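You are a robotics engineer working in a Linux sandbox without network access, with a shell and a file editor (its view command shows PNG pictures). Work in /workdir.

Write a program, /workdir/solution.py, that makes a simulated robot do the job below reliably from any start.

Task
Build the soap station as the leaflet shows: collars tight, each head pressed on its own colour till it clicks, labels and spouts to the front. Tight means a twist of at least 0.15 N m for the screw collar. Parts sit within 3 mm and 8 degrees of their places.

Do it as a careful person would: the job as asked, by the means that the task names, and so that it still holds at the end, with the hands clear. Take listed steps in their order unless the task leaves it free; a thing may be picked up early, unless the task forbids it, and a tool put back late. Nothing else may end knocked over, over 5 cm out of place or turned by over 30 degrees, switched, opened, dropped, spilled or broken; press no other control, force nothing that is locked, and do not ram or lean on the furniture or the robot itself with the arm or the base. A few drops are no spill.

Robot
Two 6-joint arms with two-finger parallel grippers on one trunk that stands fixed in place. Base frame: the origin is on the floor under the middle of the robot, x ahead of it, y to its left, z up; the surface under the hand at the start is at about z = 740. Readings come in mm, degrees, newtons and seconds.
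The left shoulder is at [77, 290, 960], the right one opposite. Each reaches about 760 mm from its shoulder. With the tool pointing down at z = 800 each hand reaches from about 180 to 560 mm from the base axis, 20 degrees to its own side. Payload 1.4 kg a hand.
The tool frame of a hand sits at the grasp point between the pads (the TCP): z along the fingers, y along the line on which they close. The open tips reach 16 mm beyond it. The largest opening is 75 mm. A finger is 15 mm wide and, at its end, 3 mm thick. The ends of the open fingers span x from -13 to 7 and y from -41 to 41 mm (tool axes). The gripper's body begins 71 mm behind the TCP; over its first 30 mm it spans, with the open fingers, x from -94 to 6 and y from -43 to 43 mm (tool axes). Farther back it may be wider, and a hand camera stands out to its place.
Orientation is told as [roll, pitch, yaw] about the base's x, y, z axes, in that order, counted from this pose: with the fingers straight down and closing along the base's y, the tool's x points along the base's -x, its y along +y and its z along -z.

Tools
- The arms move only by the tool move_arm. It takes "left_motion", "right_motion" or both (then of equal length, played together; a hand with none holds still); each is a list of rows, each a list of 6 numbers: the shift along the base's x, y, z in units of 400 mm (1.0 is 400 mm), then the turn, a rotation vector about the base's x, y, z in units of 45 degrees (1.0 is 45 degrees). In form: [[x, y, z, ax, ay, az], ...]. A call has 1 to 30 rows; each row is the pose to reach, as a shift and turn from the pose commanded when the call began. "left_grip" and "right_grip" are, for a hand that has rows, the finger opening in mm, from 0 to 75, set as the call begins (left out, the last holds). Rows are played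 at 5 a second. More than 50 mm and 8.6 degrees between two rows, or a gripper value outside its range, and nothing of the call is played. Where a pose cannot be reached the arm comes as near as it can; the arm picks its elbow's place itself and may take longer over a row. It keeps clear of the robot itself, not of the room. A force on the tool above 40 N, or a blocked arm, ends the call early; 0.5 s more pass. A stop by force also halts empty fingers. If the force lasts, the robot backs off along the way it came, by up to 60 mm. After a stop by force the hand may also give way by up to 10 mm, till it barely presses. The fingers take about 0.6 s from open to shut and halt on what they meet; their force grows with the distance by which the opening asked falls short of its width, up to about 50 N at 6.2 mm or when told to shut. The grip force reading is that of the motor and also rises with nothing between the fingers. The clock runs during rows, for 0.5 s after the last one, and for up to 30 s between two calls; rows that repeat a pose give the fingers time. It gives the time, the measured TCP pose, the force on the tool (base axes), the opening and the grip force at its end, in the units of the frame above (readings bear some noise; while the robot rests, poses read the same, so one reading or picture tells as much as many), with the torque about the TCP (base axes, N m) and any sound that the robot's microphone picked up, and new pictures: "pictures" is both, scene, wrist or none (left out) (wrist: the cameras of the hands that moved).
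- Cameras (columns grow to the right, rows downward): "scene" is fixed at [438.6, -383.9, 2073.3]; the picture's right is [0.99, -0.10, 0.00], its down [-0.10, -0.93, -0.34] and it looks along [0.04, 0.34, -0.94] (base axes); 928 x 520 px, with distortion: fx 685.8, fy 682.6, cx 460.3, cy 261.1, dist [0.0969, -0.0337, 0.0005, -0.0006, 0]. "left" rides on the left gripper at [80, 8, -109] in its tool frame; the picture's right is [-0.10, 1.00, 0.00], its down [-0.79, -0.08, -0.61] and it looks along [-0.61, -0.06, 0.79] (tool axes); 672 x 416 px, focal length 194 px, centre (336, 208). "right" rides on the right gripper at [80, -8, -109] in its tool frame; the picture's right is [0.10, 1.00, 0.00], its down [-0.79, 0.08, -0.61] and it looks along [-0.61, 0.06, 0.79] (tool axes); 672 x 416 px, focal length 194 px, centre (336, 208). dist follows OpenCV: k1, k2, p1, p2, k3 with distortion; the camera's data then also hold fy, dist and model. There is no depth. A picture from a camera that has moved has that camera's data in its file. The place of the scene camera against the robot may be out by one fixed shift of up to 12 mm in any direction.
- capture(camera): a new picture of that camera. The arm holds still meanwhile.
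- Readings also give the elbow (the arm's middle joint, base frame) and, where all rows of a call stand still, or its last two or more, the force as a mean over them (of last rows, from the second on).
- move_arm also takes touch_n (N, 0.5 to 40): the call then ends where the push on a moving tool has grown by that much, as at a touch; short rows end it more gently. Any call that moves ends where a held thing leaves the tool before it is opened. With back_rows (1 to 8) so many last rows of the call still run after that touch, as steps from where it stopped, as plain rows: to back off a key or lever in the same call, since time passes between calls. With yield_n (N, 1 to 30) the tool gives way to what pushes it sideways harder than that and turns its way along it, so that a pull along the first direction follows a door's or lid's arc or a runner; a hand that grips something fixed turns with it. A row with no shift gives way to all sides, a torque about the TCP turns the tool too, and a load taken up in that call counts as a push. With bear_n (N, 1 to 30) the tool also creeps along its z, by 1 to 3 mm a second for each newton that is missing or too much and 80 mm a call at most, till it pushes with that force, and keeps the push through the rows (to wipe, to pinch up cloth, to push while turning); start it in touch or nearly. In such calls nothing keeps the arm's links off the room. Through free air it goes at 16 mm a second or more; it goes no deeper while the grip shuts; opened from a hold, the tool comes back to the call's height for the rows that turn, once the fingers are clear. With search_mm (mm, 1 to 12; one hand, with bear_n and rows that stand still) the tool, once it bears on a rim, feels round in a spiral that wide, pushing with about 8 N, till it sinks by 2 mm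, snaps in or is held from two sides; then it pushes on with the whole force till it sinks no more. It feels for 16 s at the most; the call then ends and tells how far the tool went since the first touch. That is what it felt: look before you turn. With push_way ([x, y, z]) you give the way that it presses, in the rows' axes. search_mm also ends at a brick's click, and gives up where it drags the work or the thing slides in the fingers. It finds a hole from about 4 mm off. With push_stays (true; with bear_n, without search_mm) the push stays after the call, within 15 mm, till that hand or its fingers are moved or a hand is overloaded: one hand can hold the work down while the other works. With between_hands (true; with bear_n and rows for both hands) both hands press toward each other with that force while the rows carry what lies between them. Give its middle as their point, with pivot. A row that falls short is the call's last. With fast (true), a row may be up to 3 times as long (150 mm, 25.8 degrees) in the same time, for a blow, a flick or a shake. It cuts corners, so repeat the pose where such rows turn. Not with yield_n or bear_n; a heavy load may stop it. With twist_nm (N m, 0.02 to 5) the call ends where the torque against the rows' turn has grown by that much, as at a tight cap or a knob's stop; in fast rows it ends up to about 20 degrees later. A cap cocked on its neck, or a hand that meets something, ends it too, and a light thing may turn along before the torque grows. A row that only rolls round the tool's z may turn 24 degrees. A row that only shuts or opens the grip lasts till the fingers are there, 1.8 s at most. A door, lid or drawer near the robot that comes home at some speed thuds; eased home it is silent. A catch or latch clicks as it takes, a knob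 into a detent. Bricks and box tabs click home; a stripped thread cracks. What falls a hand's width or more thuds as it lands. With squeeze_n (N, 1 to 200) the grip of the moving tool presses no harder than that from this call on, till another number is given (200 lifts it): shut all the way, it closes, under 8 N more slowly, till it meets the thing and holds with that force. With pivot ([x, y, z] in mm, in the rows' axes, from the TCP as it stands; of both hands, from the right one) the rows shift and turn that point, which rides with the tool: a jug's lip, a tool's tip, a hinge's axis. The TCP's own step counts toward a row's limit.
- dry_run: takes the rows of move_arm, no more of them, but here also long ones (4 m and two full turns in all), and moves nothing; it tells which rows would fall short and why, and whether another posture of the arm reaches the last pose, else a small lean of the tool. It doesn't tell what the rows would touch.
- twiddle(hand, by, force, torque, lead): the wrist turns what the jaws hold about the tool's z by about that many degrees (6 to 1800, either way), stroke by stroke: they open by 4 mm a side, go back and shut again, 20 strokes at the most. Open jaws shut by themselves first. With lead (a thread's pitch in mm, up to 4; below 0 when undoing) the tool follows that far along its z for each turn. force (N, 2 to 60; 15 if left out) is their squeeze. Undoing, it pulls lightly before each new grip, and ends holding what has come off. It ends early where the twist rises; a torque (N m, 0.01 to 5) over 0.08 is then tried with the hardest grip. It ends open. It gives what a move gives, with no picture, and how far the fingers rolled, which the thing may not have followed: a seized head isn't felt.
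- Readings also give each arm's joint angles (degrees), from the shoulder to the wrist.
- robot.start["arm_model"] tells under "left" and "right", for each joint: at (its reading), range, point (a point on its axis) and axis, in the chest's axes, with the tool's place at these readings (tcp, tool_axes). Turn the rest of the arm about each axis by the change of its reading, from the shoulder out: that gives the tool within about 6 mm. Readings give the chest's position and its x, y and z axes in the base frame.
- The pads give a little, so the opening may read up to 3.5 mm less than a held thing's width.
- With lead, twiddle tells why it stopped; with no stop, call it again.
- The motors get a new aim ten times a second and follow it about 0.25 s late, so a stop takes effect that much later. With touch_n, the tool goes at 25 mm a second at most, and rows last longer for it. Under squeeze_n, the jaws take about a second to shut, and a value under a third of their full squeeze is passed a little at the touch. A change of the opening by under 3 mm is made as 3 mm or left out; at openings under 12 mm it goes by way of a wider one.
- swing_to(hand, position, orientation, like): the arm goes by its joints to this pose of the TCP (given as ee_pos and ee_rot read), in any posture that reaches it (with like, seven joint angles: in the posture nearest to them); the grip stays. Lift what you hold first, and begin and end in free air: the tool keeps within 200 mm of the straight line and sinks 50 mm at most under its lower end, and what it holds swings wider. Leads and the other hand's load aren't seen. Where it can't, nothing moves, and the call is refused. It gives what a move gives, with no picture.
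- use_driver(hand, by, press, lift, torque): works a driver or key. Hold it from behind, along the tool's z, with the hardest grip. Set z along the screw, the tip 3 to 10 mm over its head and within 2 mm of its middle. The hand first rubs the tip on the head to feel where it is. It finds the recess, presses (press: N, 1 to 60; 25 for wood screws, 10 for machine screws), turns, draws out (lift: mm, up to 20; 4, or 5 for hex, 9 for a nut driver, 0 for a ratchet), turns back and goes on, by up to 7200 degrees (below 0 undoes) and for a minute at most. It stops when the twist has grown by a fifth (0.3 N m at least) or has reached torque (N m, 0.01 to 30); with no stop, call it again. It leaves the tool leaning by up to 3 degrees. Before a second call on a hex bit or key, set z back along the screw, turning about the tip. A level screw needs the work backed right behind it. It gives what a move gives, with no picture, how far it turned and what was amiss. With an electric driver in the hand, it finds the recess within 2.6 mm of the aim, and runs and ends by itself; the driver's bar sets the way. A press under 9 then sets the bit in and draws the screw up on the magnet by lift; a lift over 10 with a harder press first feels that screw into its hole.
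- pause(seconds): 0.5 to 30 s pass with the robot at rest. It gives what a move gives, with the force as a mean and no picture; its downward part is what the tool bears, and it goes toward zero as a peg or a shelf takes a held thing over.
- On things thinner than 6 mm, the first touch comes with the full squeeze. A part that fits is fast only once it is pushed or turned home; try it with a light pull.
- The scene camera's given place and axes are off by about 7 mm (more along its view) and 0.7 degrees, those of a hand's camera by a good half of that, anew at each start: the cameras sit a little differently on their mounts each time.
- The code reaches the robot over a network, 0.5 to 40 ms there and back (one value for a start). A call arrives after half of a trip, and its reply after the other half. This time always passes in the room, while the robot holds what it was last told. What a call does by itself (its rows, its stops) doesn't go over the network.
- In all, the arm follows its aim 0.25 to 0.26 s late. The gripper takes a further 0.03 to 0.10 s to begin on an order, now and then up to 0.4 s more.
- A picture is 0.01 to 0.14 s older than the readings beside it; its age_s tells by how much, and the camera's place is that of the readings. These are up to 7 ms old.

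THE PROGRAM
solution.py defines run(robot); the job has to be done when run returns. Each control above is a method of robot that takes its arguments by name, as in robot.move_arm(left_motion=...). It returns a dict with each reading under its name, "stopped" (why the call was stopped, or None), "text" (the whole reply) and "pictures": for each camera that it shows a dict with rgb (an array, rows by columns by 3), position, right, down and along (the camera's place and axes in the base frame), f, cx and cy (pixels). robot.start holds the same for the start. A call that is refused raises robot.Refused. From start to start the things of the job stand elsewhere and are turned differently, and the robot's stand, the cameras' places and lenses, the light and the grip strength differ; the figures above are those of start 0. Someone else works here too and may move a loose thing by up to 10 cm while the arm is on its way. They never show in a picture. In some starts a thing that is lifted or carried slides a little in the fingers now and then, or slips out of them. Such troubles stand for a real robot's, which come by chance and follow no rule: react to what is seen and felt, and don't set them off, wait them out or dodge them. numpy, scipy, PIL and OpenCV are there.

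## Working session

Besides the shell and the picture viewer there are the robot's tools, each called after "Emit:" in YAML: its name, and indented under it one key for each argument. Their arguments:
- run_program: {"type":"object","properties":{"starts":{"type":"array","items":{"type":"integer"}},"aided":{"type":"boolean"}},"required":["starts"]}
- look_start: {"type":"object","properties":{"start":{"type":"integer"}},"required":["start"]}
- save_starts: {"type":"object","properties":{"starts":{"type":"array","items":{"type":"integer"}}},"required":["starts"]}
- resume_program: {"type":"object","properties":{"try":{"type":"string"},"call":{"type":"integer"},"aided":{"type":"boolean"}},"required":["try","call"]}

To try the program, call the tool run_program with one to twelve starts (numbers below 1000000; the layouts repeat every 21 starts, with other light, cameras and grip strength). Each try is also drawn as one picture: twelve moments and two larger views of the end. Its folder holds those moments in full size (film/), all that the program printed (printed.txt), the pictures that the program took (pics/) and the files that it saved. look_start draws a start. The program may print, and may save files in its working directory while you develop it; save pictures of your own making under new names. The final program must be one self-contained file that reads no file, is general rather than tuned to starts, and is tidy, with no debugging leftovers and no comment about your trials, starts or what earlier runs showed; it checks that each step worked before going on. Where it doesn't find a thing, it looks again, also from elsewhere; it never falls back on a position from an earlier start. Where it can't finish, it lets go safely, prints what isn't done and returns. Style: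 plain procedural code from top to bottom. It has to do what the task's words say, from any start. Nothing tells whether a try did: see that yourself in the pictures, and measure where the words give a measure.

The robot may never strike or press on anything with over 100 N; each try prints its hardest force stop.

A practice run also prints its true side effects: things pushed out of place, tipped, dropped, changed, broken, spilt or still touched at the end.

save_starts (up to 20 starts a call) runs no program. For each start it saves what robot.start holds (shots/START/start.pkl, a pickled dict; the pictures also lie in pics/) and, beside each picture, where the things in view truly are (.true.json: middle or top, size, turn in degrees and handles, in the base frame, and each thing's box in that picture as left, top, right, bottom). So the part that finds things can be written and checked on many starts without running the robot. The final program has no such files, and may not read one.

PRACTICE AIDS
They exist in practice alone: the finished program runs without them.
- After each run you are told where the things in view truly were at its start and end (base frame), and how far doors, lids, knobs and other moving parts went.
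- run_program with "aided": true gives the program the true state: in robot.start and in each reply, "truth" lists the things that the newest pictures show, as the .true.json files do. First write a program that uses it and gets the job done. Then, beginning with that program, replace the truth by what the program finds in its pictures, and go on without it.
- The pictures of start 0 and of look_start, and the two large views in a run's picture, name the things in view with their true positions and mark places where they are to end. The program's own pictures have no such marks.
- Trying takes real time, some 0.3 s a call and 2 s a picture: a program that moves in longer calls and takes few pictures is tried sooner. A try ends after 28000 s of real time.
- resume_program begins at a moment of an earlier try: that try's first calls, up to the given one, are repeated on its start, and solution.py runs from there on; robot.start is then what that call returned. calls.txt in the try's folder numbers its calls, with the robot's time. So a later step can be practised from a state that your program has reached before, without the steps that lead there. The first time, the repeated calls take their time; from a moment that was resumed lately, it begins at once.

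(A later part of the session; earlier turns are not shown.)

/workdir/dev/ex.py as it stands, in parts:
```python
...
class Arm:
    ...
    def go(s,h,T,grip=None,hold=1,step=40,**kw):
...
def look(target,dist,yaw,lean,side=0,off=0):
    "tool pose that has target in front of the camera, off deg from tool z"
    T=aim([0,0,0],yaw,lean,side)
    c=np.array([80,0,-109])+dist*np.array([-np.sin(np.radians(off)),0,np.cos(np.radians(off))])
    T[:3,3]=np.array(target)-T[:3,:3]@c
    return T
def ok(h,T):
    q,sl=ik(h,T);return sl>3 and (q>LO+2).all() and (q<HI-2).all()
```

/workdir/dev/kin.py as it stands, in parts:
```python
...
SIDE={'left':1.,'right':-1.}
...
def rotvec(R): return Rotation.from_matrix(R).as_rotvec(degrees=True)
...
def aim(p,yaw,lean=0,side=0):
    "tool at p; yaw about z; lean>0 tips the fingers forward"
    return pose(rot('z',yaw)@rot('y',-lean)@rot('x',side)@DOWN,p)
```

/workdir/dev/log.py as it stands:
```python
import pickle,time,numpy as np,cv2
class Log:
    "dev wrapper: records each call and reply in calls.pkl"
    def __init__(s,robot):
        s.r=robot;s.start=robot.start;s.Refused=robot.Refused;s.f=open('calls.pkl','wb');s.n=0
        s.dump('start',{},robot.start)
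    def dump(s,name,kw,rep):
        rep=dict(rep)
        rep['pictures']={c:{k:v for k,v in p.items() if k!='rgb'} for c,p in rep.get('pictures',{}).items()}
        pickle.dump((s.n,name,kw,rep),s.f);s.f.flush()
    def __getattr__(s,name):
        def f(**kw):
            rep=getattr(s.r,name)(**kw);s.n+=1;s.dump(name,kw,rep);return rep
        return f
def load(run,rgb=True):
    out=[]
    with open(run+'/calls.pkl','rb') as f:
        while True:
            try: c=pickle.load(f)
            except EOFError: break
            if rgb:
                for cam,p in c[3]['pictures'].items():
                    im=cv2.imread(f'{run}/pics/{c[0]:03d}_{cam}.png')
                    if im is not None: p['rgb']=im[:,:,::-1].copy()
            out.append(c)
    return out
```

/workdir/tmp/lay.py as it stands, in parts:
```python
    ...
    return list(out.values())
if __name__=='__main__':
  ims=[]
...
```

Emit:
run_program:
  starts: [1]

```text
start 1: the program ran to its end; ended at 120 s after 49 calls; force stops 0; side effects: none; picture: runs/005_start1/film.png
truly, at the start (base frame, mm): soap station holder middle [428.0, 101.0, 799.0], turned -93.0 degrees; locking bar middle [552.0, 123.0, 757.0], turned -89.0 degrees; soap bottle middle [317.0, 323.0, 799.0], turned 109.0 degrees; pump insert middle [575.0, -117.0, 808.0], turned -73.0 degrees; lotion bottle middle [609.0, 594.0, 799.0], turned -46.0 degrees; pump insert middle [593.0, -175.0, 808.0], turned -73.0 degrees; gel bottle middle [613.0, 300.0, 799.0], turned 91.0 degrees; pump insert middle [611.0, -232.0, 808.0], turned -73.0 degrees; screw collar middle [484.0, -105.0, 749.0], turned 117.0 degrees; pump head middle [431.0, 276.0, 749.0], turned -106.0 degrees; screw collar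 middle [402.0, -84.0, 749.0], turned -102.0 degrees; pump head middle [515.0, 342.0, 749.0], turned 110.0 degrees; screw collar middle [467.0, -248.0, 749.0], turned -60.0 degrees; pump head middle [450.0, 553.0, 749.0], turned 40.0 degrees; pump holder middle [593.0, -175.0, 790.0], turned -73.0 degrees
truly, at the end (base frame, mm): soap station holder middle [428.0, 101.0, 799.0], turned -93.0 degrees; locking bar middle [552.0, 123.0, 757.0], turned -89.0 degrees; soap bottle middle [317.0, 323.0, 799.0], turned 109.0 degrees; pump insert middle [575.0, -117.0, 808.0], turned -73.0 degrees; lotion bottle middle [609.0, 594.0, 799.0], turned -46.0 degrees; pump insert middle [593.0, -175.0, 808.0], turned -73.0 degrees; gel bottle middle [613.0, 300.0, 799.0], turned 91.0 degrees; pump insert middle [611.0, -232.0, 808.0], turned -73.0 degrees; screw collar middle [484.0, -105.0, 749.0], turned 117.0 degrees; pump head middle [431.0, 276.0, 749.0], turned -106.0 degrees; screw collar middle [402.0, -84.0, 749.0], turned -102.0 degrees; pump head middle [515.0, 342.0, 749.0], turned 110.0 degrees; screw collar middle [467.0, -248.0, 749.0], turned -60.0 degrees; pump head middle [450.0, 553.0, 749.0], turned 40.0 degrees
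9, 0.7, -1.1] 74.9 
22 left [402.5 120.  911.8] err [-1. -2. -0.] [ 0.   0.2 -0.2] F [1.2, 0.1, 0.8] 74.9 
23 left [330. 150. 980.] err [-1.2 -1.   0.4] [-0.  -0.2 -0.2] F [-4.3, 2.2, -2.0] 74.9 
24 left [250. 470. 980.] err [-2.3 -2.5 -0.1] [0.3 0.2 0.4] F [-2.5, -1.8, -1.8] 74.9 
25 right [409.2  73.4 927.8] err [-1.4 -2.   3.1] [ 0.3 -0.3  0.3] F [-4.8, -3.8, -0.7] 74.9 
26 right [401.1 149.  912.2] err [-1.7 -1.9  1.8] [0.1 0.4 0.1] F [-3.9, -4.9, -0.1] 74.9 
27 right [443.3  75.7 959.1] err [ 1.3 -1.6 -0.5] [-0.2 -0.3  0.3] F [4.5, 4.4, 0.6] 74.9 
28 right [397.1  -9.4 923.1] err [ 0.8  0.6 -0.7] [-0.4  0.5 -0.4] F [3.9, 3.7, 0.3] 74.9 
29 right [368.2  15.4 909. ] err [ 1.5 -0.4  0.6] [-0.  -0.6  0.7] F [-3.2, -3.1, 0.1] 74.9 
30 right [361.9 129.1 911.2] err [ 0.9  2.7 -1.1] [ 0.3 -0.  -0.1] F [-0.6, -0.1, 0.3] 74.9 
31 right [272.3 134.5 908.4] err [-0.5  0.9  1.1] [0.3 0.2 0.5] F [-0.7, -4.9, 0.1] 74.9 
32 right [381.5  27.1 944.8] err [ 2.5 -0.5  1.4] [ 0.  -0.4 -0.3] F [-3.5, -3.1, -1.5] 74.9 
33 right [383.  101.7 914.3] err [-1.4  1.4  1.3] [0.3 0.2 0. ] F [-2.0, -3.4, -0.1] 74.9 
34 right [340.6  36.9 919.3] err [ 0.5 -0.  -1. ] [-0.1 -0.3  0.3] F [0.0, 1.1, -0.9] 74.9 
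35 right [410.1  23.9 914.2] err [-2.1 -3.3  2.9] [-0.2 -0.2 -0.5] F [-0.5, 0.4, 1.3] 74.9 
36 right [415.7  88.8 939. ] err [-1.1  1.1  1.7] [-0.1 -0.7  0.2] F [-5.0, -5.4, -2.1] 74.9 
37 right [400.6  73.6 921.5] err [ 0.6 -1.3 -1.2] [-0.2  0.1 -0.2] F [3.2, 2.1, 0.7] 74.9 
38 right [481.1 -22.  906.1] err [ 1.6 -2.8  0.2] [-0.  -0.3 -0.2] F [-5.7, -2.9, -0.1] 74.9 
39 right [443.8  56.6 959.9] err [ 0.6 -0.8  1.9] [ 0.4 -0.4  0.5] F [-5.4, -4.9, -2.9] 74.9 
40 right [371.2  34.3 924.1] err [ 1.8  1.9 -0.5] [ 0.1 -0.2  0.4] F [1.8, 0.1, 1.1] 74.9 
41 right [367.2  87.3 947.7] err [ 1.4 -1.1  0.9] [ 0.3 -0.4 -0.1] F [-2.6, -3.6, -2.3] 74.9 
42 right [351.4  83.4 913.4] err [ 0.1 -0.4  0.1] [ 0.4 -0.2  0.4] F [-2.8, -6.0, -1.3] 74.9 
43 right [427.3  11.1 916. ] err [ 1.3 -0.7  0.3] [-0.  -0.4  0.1] F [-3.3, -1.8, -0.2] 74.9 
44 right [417.8  54.4 921.5] err [-1.1 -0.5  0.3] [0.3 0.1 0.1] F [-1.4, -1.6, 0.0] 74.9 
45 right [463.4 -14.8 907.4] err [ 0.6 -1.3  0.5] [ 0.  -0.4 -0.1] F [2.7, 0.4, 1.0] 74.9 
46 right [397.   36.8 928.7] err [-0.7  0.8  1.5] [ 0.3 -0.4  0.2] F [-5.0, -3.8, -2.1] 74.9 
47 right [ 330. -150.  980.] err [ 2.2  2.8 -0.4] [ 0.4 -0.  -0.3] F [3.2, 1.7, 0.5] 74.9 
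48 right [ 250. -470.  980.] err [ 0.1 -0.2 -0.8] [ 0.   0.3 -0.3] F [-2.8, 1.0, -2.2] 74.9
```

```bash
cd /workdir; ls runs/005_start1/pics | head -12; cat > dev/m.py <<'E'
#!/usr/bin/env python3
"montage: m.py out cols scale files..."
import sys,cv2,numpy as np,os
def montage(ims,cols,out,scale=1,labels=None):
    ims=[cv2.resize(i,None,fx=scale,fy=scale,interpolation=cv2.INTER_CUBIC if scale>1 else cv2.INTER_AREA) if scale!=1 else i.copy() for i in ims]
    H=max(i.shape[0] for i in ims);W=max(i.shape[1] for i in ims)
    rows=-(-len(ims)//cols);M=np.zeros((rows*H,cols*W,3),np.uint8)
    for k,i in enumerate(ims):
        if labels: cv2.putText(i,str(labels[k]),(4,18),0,.55,(0,0,255),2)
        M[k//cols*H:k//cols*H+i.shape[0],k%cols*W:k%cols*W+i.shape[1]]=i
    cv2.imwrite(out,M)
if __name__=='__main__':
    f=sys.argv[4:]
    montage([cv2.imread(x) for x in f],int(sys.argv[2]),sys.argv[1],float(sys.argv[3]),[os.path.basename(x)[:-4] for x in f])
E
python3 dev/m.py tmp/a.png 3 1 runs/005_start1/pics/00[1-6]_left.png runs/005_start1/pics/0{25,26,27,28,29,30}_right.png
```

```text
000_left.json
000_left.png
000_right.json
000_right.png
000_scene.json
000_scene.png
001_left.json
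001_left.png
002_left.json
002_left.png
004_left.json
004_left.png[ WARN:0@0.041] global loadsave.cpp:275 findDecoder imread_('runs/005_start1/pics/025_right.png'): can't open/read file: check file path/integrity
[ WARN:0@0.041] global loadsave.cpp:275 findDecoder imread_('runs/005_start1/pics/026_right.png'): can't open/read file: check file path/integrity
[ WARN:0@0.041] global loadsave.cpp:275 findDecoder imread_('runs/005_start1/pics/027_right.png'): can't open/read file: check file path/integrity
[ WARN:0@0.041] global loadsave.cpp:275 findDecoder imread_('runs/005_start1/pics/028_right.png'): can't open/read file: check file path/integrity
[ WARN:0@0.041] global loadsave.cpp:275 findDecoder imread_('runs/005_start1/pics/029_right.png'): can't open/read file: check file path/integrity
[ WARN:0@0.041] global loadsave.cpp:275 findDecoder imread_('runs/005_start1/pics/030_right.png'): can't open/read file: check file path/integrity
Traceback (most recent call last):
  File "/workdir/dev/m.py", line 14, in <module>
    montage([cv2.imread(x) for x in f],int(sys.argv[2]),sys.argv[1],float(sys.argv[3]),[os.path.basename(x)[:-4] for x in f])
    ~~~~~~~^^^^^^^^^^^^^^^^^^^^^^^^^^^^^^^^^^^^^^^^^^^^^^^^^^^^^^^^^^^^^^^^^^^^^^^^^^^^^^^^^^^^^^^^^^^^^^^^^^^^^^^^^^^^^^^^^^
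  File "/workdir/dev/m.py", line 5, in montage
    ims=[cv2.resize(i,None,fx=scale,fy=scale,interpolation=cv2.INTER_CUBIC if scale>1 else cv2.INTER_AREA) if scale!=1 else i.copy() for i in ims]
                                                                                                                            ^^^^^^
AttributeError: 'NoneType' object has no attribute 'copy'
```

View /workdir/tmp/a.png

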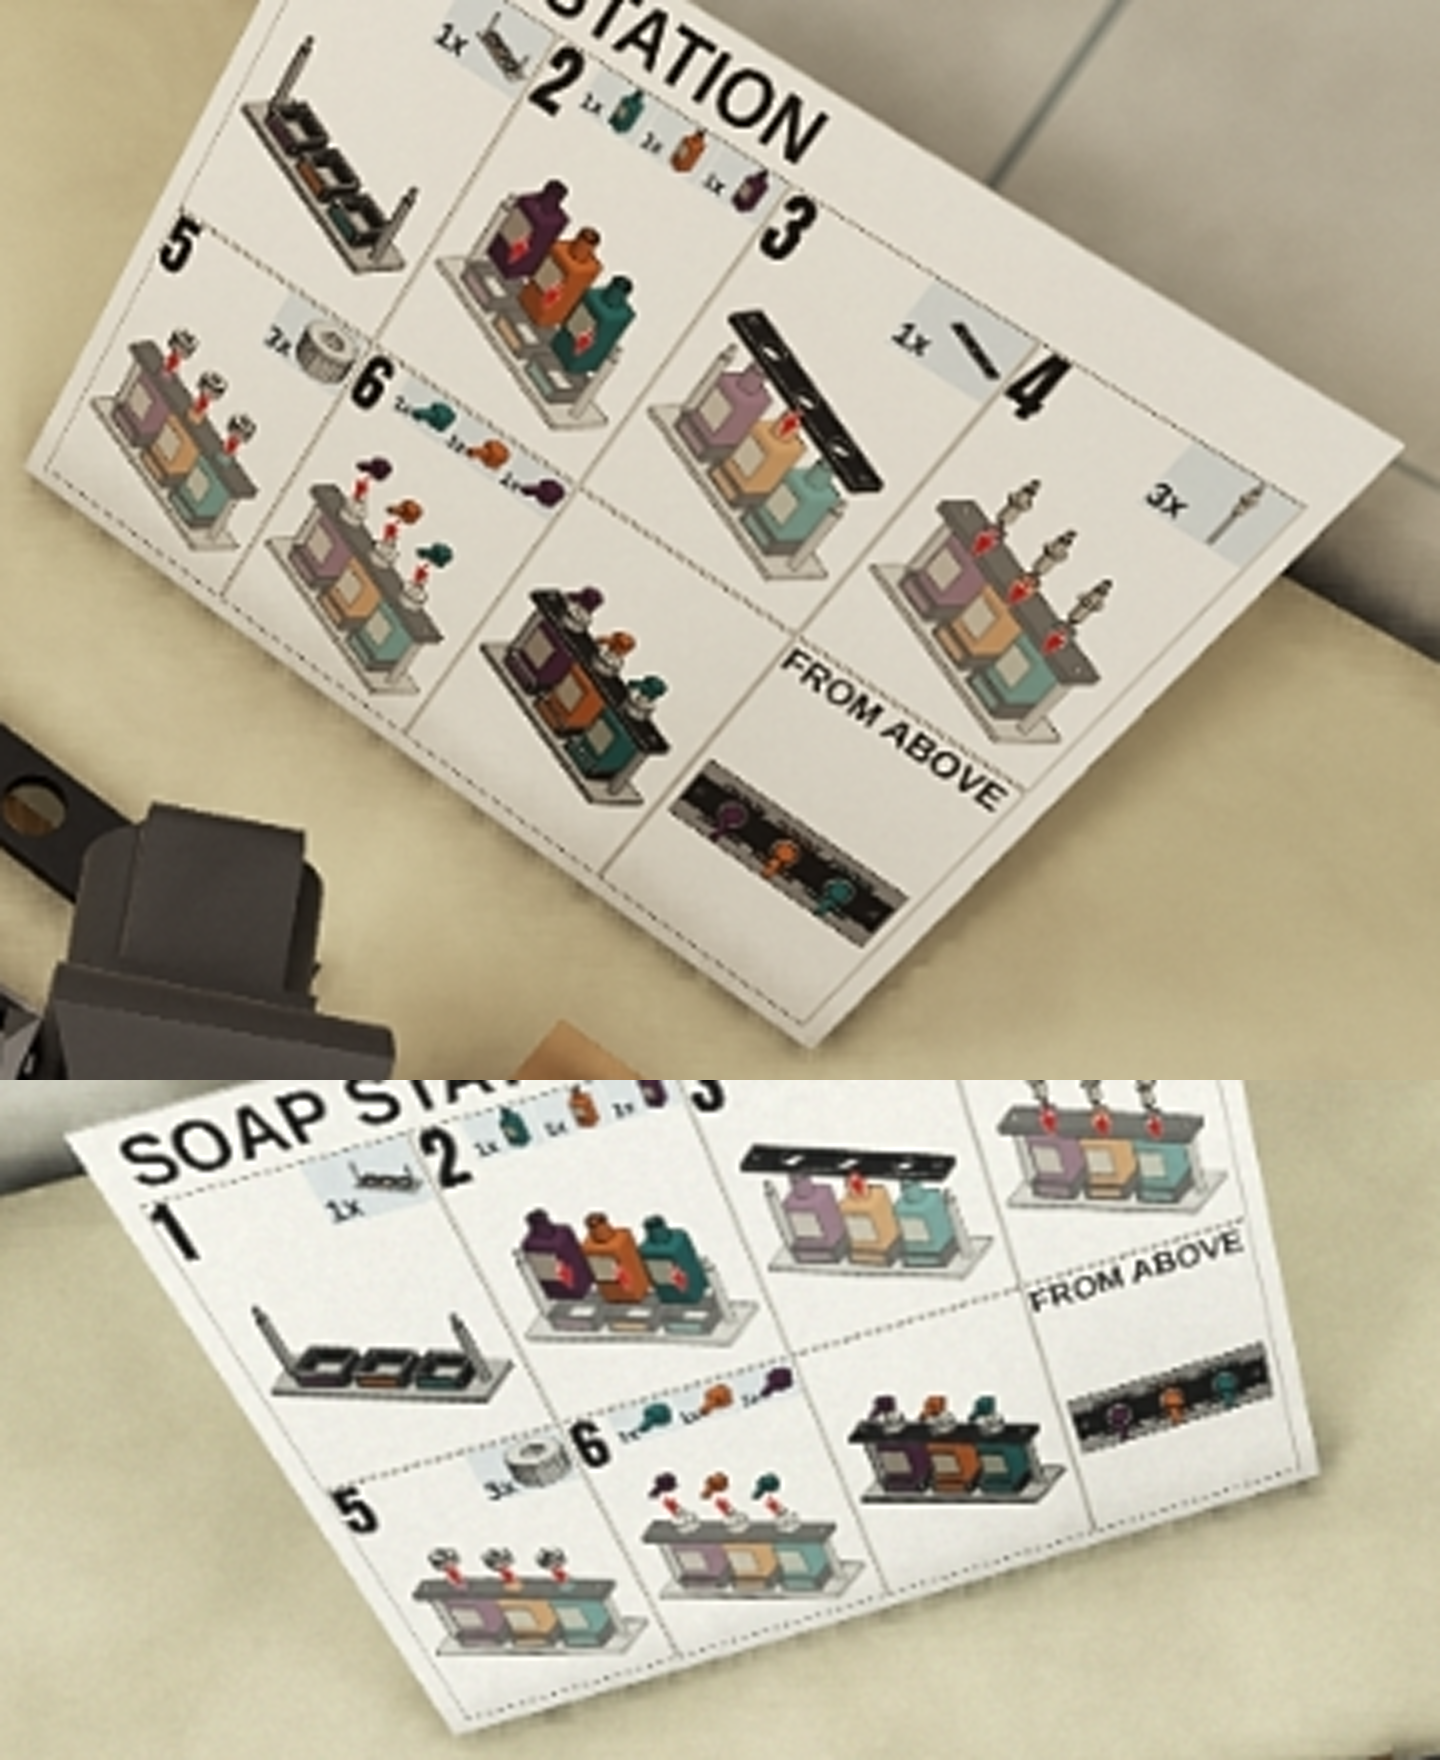

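```bash
cd /workdir; ls runs/005_start1/pics/*.png | wc -l; df -h . | tail -1; python3 - <<'E'
import re
s=open('dev/log.py').read()
s=s.replace("        rep=dict(rep)\n","        rep=dict(rep)\n        for c,p in rep.get('pictures',{}).items(): cv2.imwrite(f'im/{s.n:03d}_{c}.png',p['rgb'][:,:,::-1],[cv2.IMWRITE_PNG_COMPRESSION,1])\n")
s=s.replace("s.f=open(","os.makedirs('im',exist_ok=True);s.f=open(").replace("import pickle","import os,pickle").replace("{run}/pics/","{run}/im/")
open('dev/log.py','w').write(s)
E
cat > solution.py <<'E'
import sys;sys.path.insert(0,'/workdir/dev')
from ex import *
from log import Log
def run(robot):
    robot=Log(robot);A=Arm(robot)
    rng=np.random.default_rng(1)
    for h in ('left','right'):
        s=SIDE[h]
        home=aim([250,470*s,980],0)
        n=0
        while n<22:
            T=look([428+rng.uniform(-30,60),101+rng.uniform(-80,80),760],rng.uniform(230,330),-s*rng.uniform(-40,100),rng.uniform(-15,45),rng.uniform(-20,20),rng.uniform(5,25))
            if not ok(h,T) or T[2,3]<905: continue
            if np.linalg.norm(rotvec(T[:3,:3]@A.cmd[h][:3,:3].T))>100: continue
            A.go(h,T,hold=3,pictures='wrist');n+=1
        if h=='left':
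            views=[([431,276,750],140,-30,10,0,20,790),([515,342,750],135,0,20,0,25,790),([613,300,810],150,0,50,0,22,790),([613,300,850],130,0,20,0,20,860),([552,200,760],150,-10,15,0,20,790)]
        else:
            views=[([402,-84,750],135,0,0,0,25,770),([402,-84,750],135,0,30,0,25,770),([593,-175,850],135,10,20,0,25,860),([593,-175,850],135,10,55,0,25,820)]
        for t,d,y,l,sd,off,_ in views:
            T=look(t,d+25,y,l,sd,off);U=T.copy();U[2,3]=930
            A.go(h,U);A.go(h,T,hold=3,pictures='wrist',touch_n=15) if 0 else A.go(h,T,hold=3,pictures='wrist');A.go(h,U)
        A.go(h,aim([330,250*s,980],0),grip=30,hold=3,pictures='wrist')
        A.go(h,aim([330,250*s,980],0),grip=0,hold=5,pictures='wrist')
        A.go(h,home,grip=75)
    robot.capture(camera='scene')
E
```

```text
48
/dev/vda        252G  1.6G   80G   2% /
```

Emit:
run_program:
  starts: [1]

```text
start 1: the program ran to its end; ended at 165 s after 78 calls; force stops 1, the hardest at 40 N; side effects: none; picture: runs/006_start1/film.png
truly, at the start (base frame, mm): soap station holder middle [428.0, 101.0, 799.0], turned -93.0 degrees; locking bar middle [552.0, 123.0, 757.0], turned -89.0 degrees; soap bottle middle [317.0, 323.0, 799.0], turned 109.0 degrees; pump insert middle [575.0, -117.0, 808.0], turned -73.0 degrees; lotion bottle middle [609.0, 594.0, 799.0], turned -46.0 degrees; pump insert middle [593.0, -175.0, 808.0], turned -73.0 degrees; gel bottle middle [613.0, 300.0, 799.0], turned 91.0 degrees; pump insert middle [611.0, -232.0, 808.0], turned -73.0 degrees; screw collar middle [484.0, -105.0, 749.0], turned 117.0 degrees; pump head middle [431.0, 276.0, 749.0], turned -106.0 degrees; screw collar middle [402.0, -84.0, 749.0], turned -102.0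 degrees; pump head middle [515.0, 342.0, 749.0], turned 110.0 degrees; screw collar middle [467.0, -248.0, 749.0], turned -60.0 degrees; pump head middle [450.0, 553.0, 749.0], turned 40.0 degrees; pump holder middle [593.0, -175.0, 790.0], turned -73.0 degrees
truly, at the end (base frame, mm): soap station holder middle [428.0, 101.0, 799.0], turned -93.0 degrees; locking bar middle [552.0, 123.0, 757.0], turned -89.0 degrees; soap bottle middle [317.0, 323.0, 799.0], turned 109.0 degrees; pump insert middle [575.0, -117.0, 808.0], turned -73.0 degrees; lotion bottle middle [609.0, 594.0, 799.0], turned -46.0 degrees; pump insert middle [593.0, -175.0, 808.0], turned -73.0 degrees; gel bottle middle [613.0, 300.0, 799.0], turned 91.0 degrees; pump insert middle [611.0, -232.0, 808.0], turned -73.0 degrees; screw collar middle [484.0, -105.0, 749.0], turned 117.0 degrees; pump head middle [431.0, 276.0, 749.0], turned -106.0 degrees; screw collar middle [402.0, -84.0, 749.0], turned -102.0 degrees; pump head middle [515.0, 342.0, 749.0], turned 110.0 degrees; screw collar middle [467.0, -248.0, 749.0], turned -60.0 degrees; pump head middle [450.0, 553.0, 749.0], turned 40.0 degrees
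 914.2] err [-0.4 -2.2  1.4] [-0.3  0.2 -0.3] F [-3.6, -3.6, -1.1] 74.9 
52 right [415.7  88.8 939. ] err [0.6 0.1 0.9] [ 0.  -0.6  0.2] F [-6.2, -4.7, -1.0] 74.9 
53 right [400.6  73.6 921.5] err [ 0.3 -1.3 -1. ] [-0.4  0.4 -0.2] F [3.3, 3.3, 0.2] 74.9 
54 right [481.1 -22.  906.1] err [-0.7 -2.7  2.7] [ 0.1 -0.2 -0.4] F [-4.8, -2.4, -0.6] 74.9 
55 right [443.8  56.6 959.9] err [0.9 0.8 1.4] [ 0.5 -0.4  0.6] F [-3.6, -3.4, -1.6] 74.9 
56 right [371.2  34.3 924.1] err [ 0.6 -0.3 -0.8] [ 0.4 -0.   0.7] F [2.1, 4.5, 1.2] 74.9 
57 right [367.2  87.3 947.7] err [1.1 0.1 0.4] [ 0.2 -0.5 -0.7] F [-2.6, -4.8, -1.6] 74.9 
58 right [351.4  83.4 913.4] err [0.5 0.3 1.3] [ 0.3 -0.1  0.4] F [-1.5, -2.4, -0.7] 74.9 
59 right [427.3  11.1 916. ] err [ 1.2 -0.5  1.2] [-0.1 -0.3  0.2] F [-1.4, -1.1, 0.0] 74.9 
60 right [417.8  54.4 921.5] err [-0.4  0.7 -0.4] [0.  0.1 0.3] F [1.4, 2.9, 0.3] 74.9 
61 right [463.4 -14.8 907.4] err [ 0.9 -1.   1.6] [-0.1 -0.4 -0.3] F [-4.1, -2.0, -0.8] 74.9 
62 right [397.   36.8 928.7] err [ 0.1 -0.7  0.8] [ 0.5 -0.2  0.3] F [-5.0, -4.3, -1.4] 74.9 
63 right [414.4 -84.  930. ] err [ 0.8 -0.7  0.7] [ 0.3  0.1 -0.2] F [3.6, 1.2, 0.3] 74.9 
64 right [414.4 -84.  786. ] err [-0.4 -2.4  4.3] [-0.1  0.5  0.3] F [3.5, -2.0, 5.7] 74.9 
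65 right [414.4 -84.  930. ] err [ 0.3 -0.4 -1.8] [0.1 0.  0.3] F [-0.7, -1.2, -1.5] 74.9 
66 right [394.7 -84.  930. ] err [-0.8 -1.  -1. ] [0.1 0.2 0. ] F [4.4, 4.5, 1.0] 74.9 
67 right [394.7 -84.  787.4] err [-2.1 -0.2  0.6] [ 0.3 -0.   0.1] F [0.2, -0.3, 1.7] 74.9 
68 right [394.7 -84.  930. ] err [-2.7  2.9 -2.8] [0.1 0.3 0.1] F [0.6, -0.6, -2.2] 74.9 
69 right [ 592.3 -175.1  930. ] err [-13.1   2.    3.1] [ 0.1 -0.9 -0.6] F [-0.8, 0.6, 1.4] 74.9 
70 right [ 592.3 -175.1  888.1] err [-15.    3.6  -2.8] [-0.3 -0.  -0.5] F [0.3, -0.1, -2.9] 74.9 
71 right [ 592.3 -175.1  930. ] err [-14.4   5.3   0.3] [-0.  -0.9 -0.4] F [-0.1, -0.4, 1.4] 74.9 
72 right [ 570.9 -178.9  930. ] err [-13.4   7.2  -3.7] [ 0.6 -0.  -0.2] F [4.7, 1.5, -0.5] 74.9 
73 right [ 570.9 -178.9  880.8] err [-12.7   7.1  -0.1] [ 0.6 -0.3 -0.2] F [-0.6, 0.0, 2.4] 74.9 
74 right [ 570.9 -178.9  930. ] err [-11.8   7.3  -3. ] [ 0.6 -0.4 -0.1] F [0.7, -0.1, -2.3] 74.9 
75 right [ 330. -250.  980.] err [-13.4   5.9  -2. ] [-0.5 -0.7 -0.1] F [2.4, 0.4, 0.2] 30.0 
76 right [ 330. -250.  980.] err [-13.4   6.3  -1.9] [-0.5 -0.7 -0.3] F [1.4, 0.4, 0.3] 0.0 
77 right [ 250. -470.  980.] err [-15.6   5.6  -1. ] [-0.4 -0.4 -0.7] F [-2.5, 2.2, -1.3] 74.9
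```

```bash
cd /workdir; sed -n 23,42p runs/006_start1/printed.txt; python3 dev/m.py tmp/a.png 3 1 runs/006_start1/im/00[1-3]_left.png runs/006_start1/im/0{41,42,43}_right.png runs/006_start1/im/0{2[3-9],3[0-9]}_left.png runs/006_start1/im/0{64,67,70,73,75,76}_right.png 2>&1 | tail -1; ls runs/006_start1/im/0[23]*
```

```text
23 left [444.2 268.4 930. ] err [ 0.  -1.6 -0.7] [-0.3 -0.1  0.3] F [-3.1, 1.0, 0.3] 74.9 
24 left [444.2 268.4 799.4] err [-5.7  0.4 58.3] [-0.2  0.2 -0.1] F [-3.1, 0.8, -0.5] 74.9 stopped in row 4 (left hand): the force on the tool passed its limit at 40 N (the readings are from after the stop); the commanded pose is now the measured one
25 left [444.2 268.4 930. ] err [ 1.1  1.3 -2.2] [-0.1 -0.1  0. ] F [0.3, 0.2, -1.9] 74.9 
26 left [514.3 342.  930. ] err [-0.4 -1.4  1.2] [-0.1 -0.1 -0.3] F [-7.1, -0.8, -1.8] 74.9 
27 left [514.3 342.  788.1] err [-0.7 -3.   0.4] [-0.1 -0.1 -0.2] F [-0.1, -0.8, 1.9] 74.9 
28 left [514.3 342.  930. ] err [ 0.2  0.4 -2.8] [-0.2  0.1  0.2] F [0.9, 0.4, -1.4] 74.9 
29 left [581.5 300.  930. ] err [ 2.8 -1.2 -1.8] [ 0.1  0.4 -0.1] F [3.5, 0.6, 0.1] 74.9 
30 left [581.5 300.  855.3] err [ 2.6  0.1 -0.9] [ 0.1  0.1 -0. ] F [0.1, -0.1, 2.0] 74.9 
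31 left [581.5 300.  930. ] err [ 1.7 -0.5 -4.7] [ 0.1 -0.  -0. ] F [0.0, -0.4, -2.1] 74.9 
32 left [625.8 300.  930. ] err [-11.1   0.2  -6.4] [ 0.1 -4.5 -0.1] F [4.3, 0.3, -1.5] 74.9 
33 left [625.8 300.  893.7] err [-6.3 -0.6  2.7] [ 0.1 -6.6 -0.1] F [-2.3, 0.0, 1.4] 74.9 
34 left [625.8 300.  930. ] err [-13.6  -1.1  -5.1] [ 0.1 -4.4 -0.2] F [7.6, 0.0, 1.1] 74.9 
35 left [557.  199.1 930. ] err [-6.5 -3.8  3.7] [-1.4 -6.8 -0.3] F [-7.3, 1.8, -2.1] 74.9 
36 left [557.  199.1 818.8] err [-12.4   1.    1.4] [-1.  -5.4  0.3] F [-5.7, 1.3, 0.2] 74.9 
37 left [557.  199.1 930. ] err [-9.5 -0.1 -2.6] [-1.  -5.2  0.2] F [1.9, 0.2, -2.2] 74.9 
38 left [330. 250. 980.] err [-3.9 -1.8 -0.4] [-0.  -6.2 -0.3] F [2.3, -0.4, 0.8] 30.4 
39 left [330. 250. 980.] err [-4.5 -1.5 -0.4] [-0.  -6.  -0.1] F [-0.3, -0.5, 0.2] 0.0 
40 left [250. 470. 980.] err [-6.1  2.   0.2] [ 0.5 -5.7  0.4] F [-1.6, -2.3, -2.8] 74.9 
41 right [409.2  73.4 927.8] err [-1.6 -0.6  0.2] [ 0.3 -0.3  0.2] F [-4.5, -3.8, -0.9] 74.9 
42 right [401.1 149.  912.2] err [-1.5 -1.3  1.3] [0.3 0.3 0.2] F [-2.2, -2.2, 1.1] 74.9 
runs/006_start1/im/020_left.png
runs/006_start1/im/021_left.png
runs/006_start1/im/022_left.png
runs/006_start1/im/024_left.png
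runs/006_start1/im/027_left.png
runs/006_start1/im/030_left.png
runs/006_start1/im/033_left.png
runs/006_start1/im/036_left.png
runs/006_start1/im/038_left.png
runs/006_start1/im/039_left.png
```

```bash
cd /workdir; python3 dev/m.py tmp/a.png 3 1 runs/006_start1/im/00[1-3]_left.png runs/006_start1/im/0{41,42,43}_right.png runs/006_start1/im/0{24,27,30,33,36,39}_left.png runs/006_start1/im/0{64,67,70,73,75,76}_right.png
```

```text
(no output)
```

View /workdir/tmp/a.png

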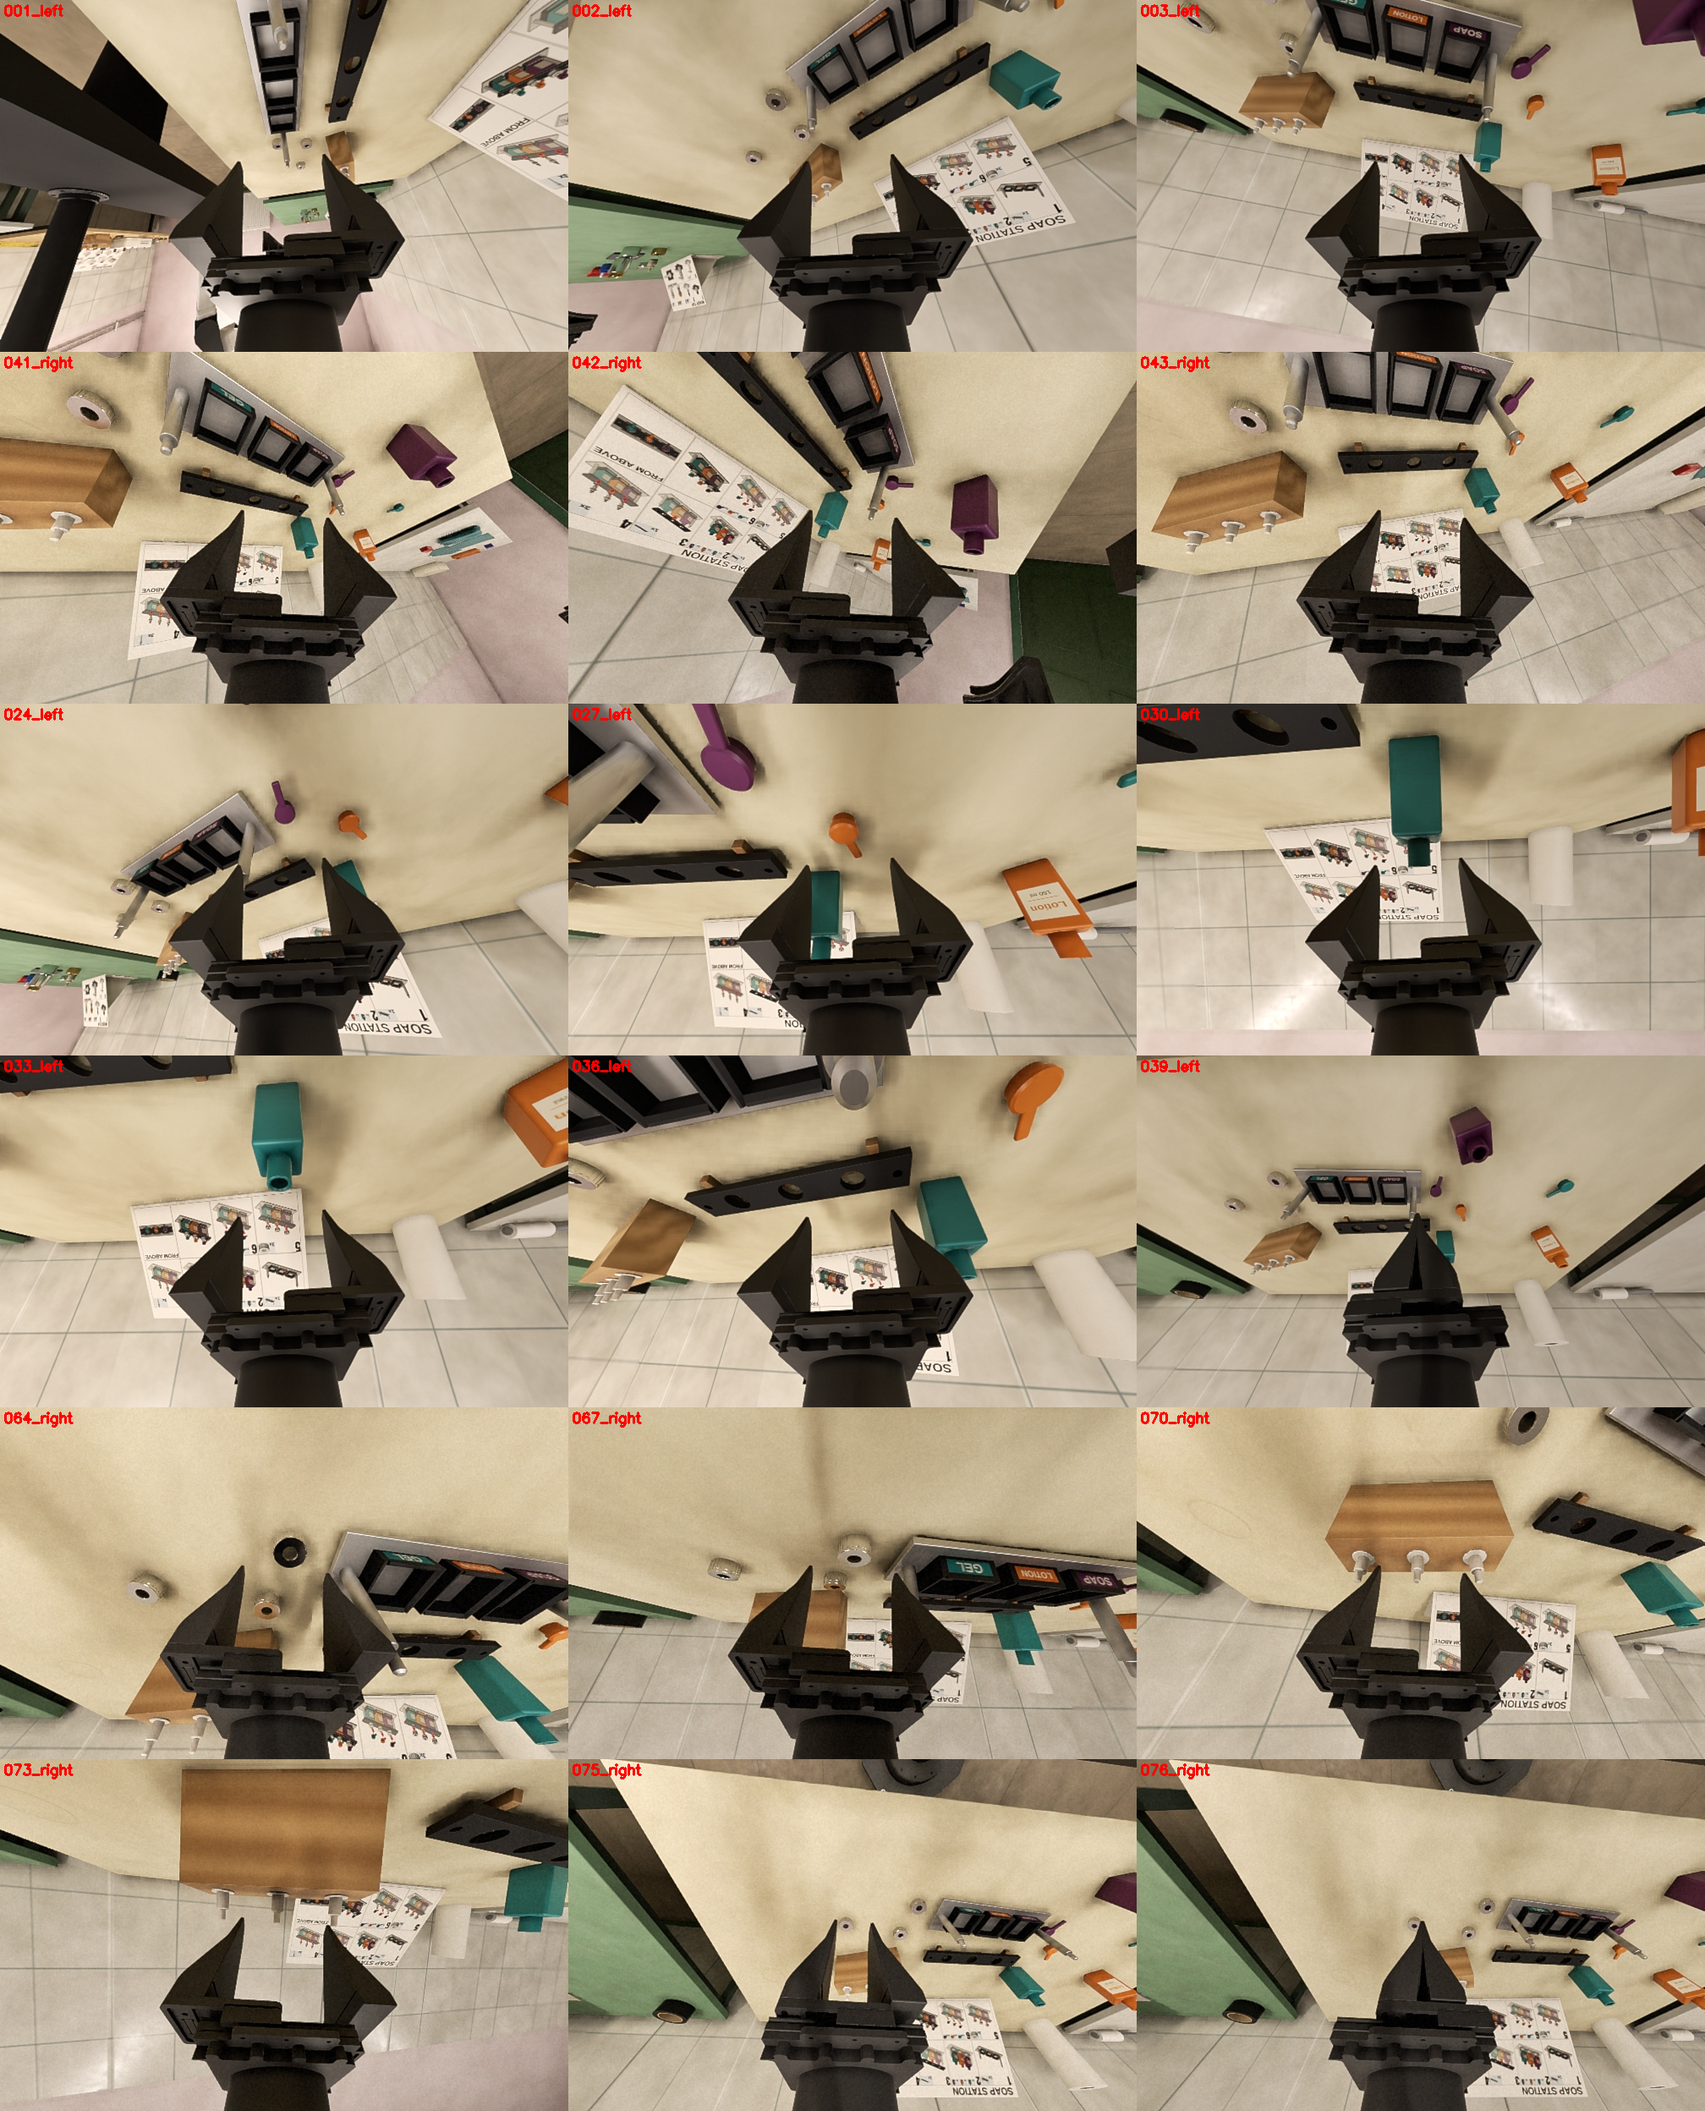

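```bash
cd /workdir; cat > dev/z.py <<'E'
#!/usr/bin/env python3
"zoom: z.py out cols scale file:x0,y0,x1,y1 ... (with pixel ticks)"
import sys,cv2,numpy as np
from m import montage
def zoom(im,box,sc):
    x0,y0,x1,y1=box
    c=cv2.resize(im[y0:y1,x0:x1],None,fx=sc,fy=sc,interpolation=cv2.INTER_CUBIC)
    st=10 if sc>=6 else 20
    for x in range(-(-x0//st)*st,x1,st):
        X=int((x-x0+.5)*sc);cv2.line(c,(X,0),(X,6),(255,0,0));cv2.putText(c,str(x),(X-10,17),0,.35,(255,0,0))
    for y in range(-(-y0//st)*st,y1,st):
        Y=int((y-y0+.5)*sc);cv2.line(c,(0,Y),(6,Y),(255,0,0));cv2.putText(c,str(y),(7,Y+4),0,.35,(255,0,0))
    return c
if __name__=='__main__':
    ims=[]
    for a in sys.argv[4:]:
        f,b=a.split(':');g=1
        im=cv2.imread(f);b=b.split(',')
        if len(b)>4: im=(255*(im/255.)**float(b[4])).astype(np.uint8)
        ims.append(zoom(im,[int(v) for v in b[:4]],float(sys.argv[3])))
    montage(ims,int(sys.argv[2]),sys.argv[1])
E
R=runs/006_start1/im; python3 dev/z.py tmp/a.png 2 3 $R/003_left.png:150,0,470,160,0.7 $R/041_right.png:160,0,480,200,0.7 $R/064_right.png:352,130,672,330,0.7 $R/067_right.png:352,130,672,330,0.7 $R/036_left.png:130,0,450,200,0.7 $R/043_right.png:150,0,470,200,0.7
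```

```text
(no output)
```

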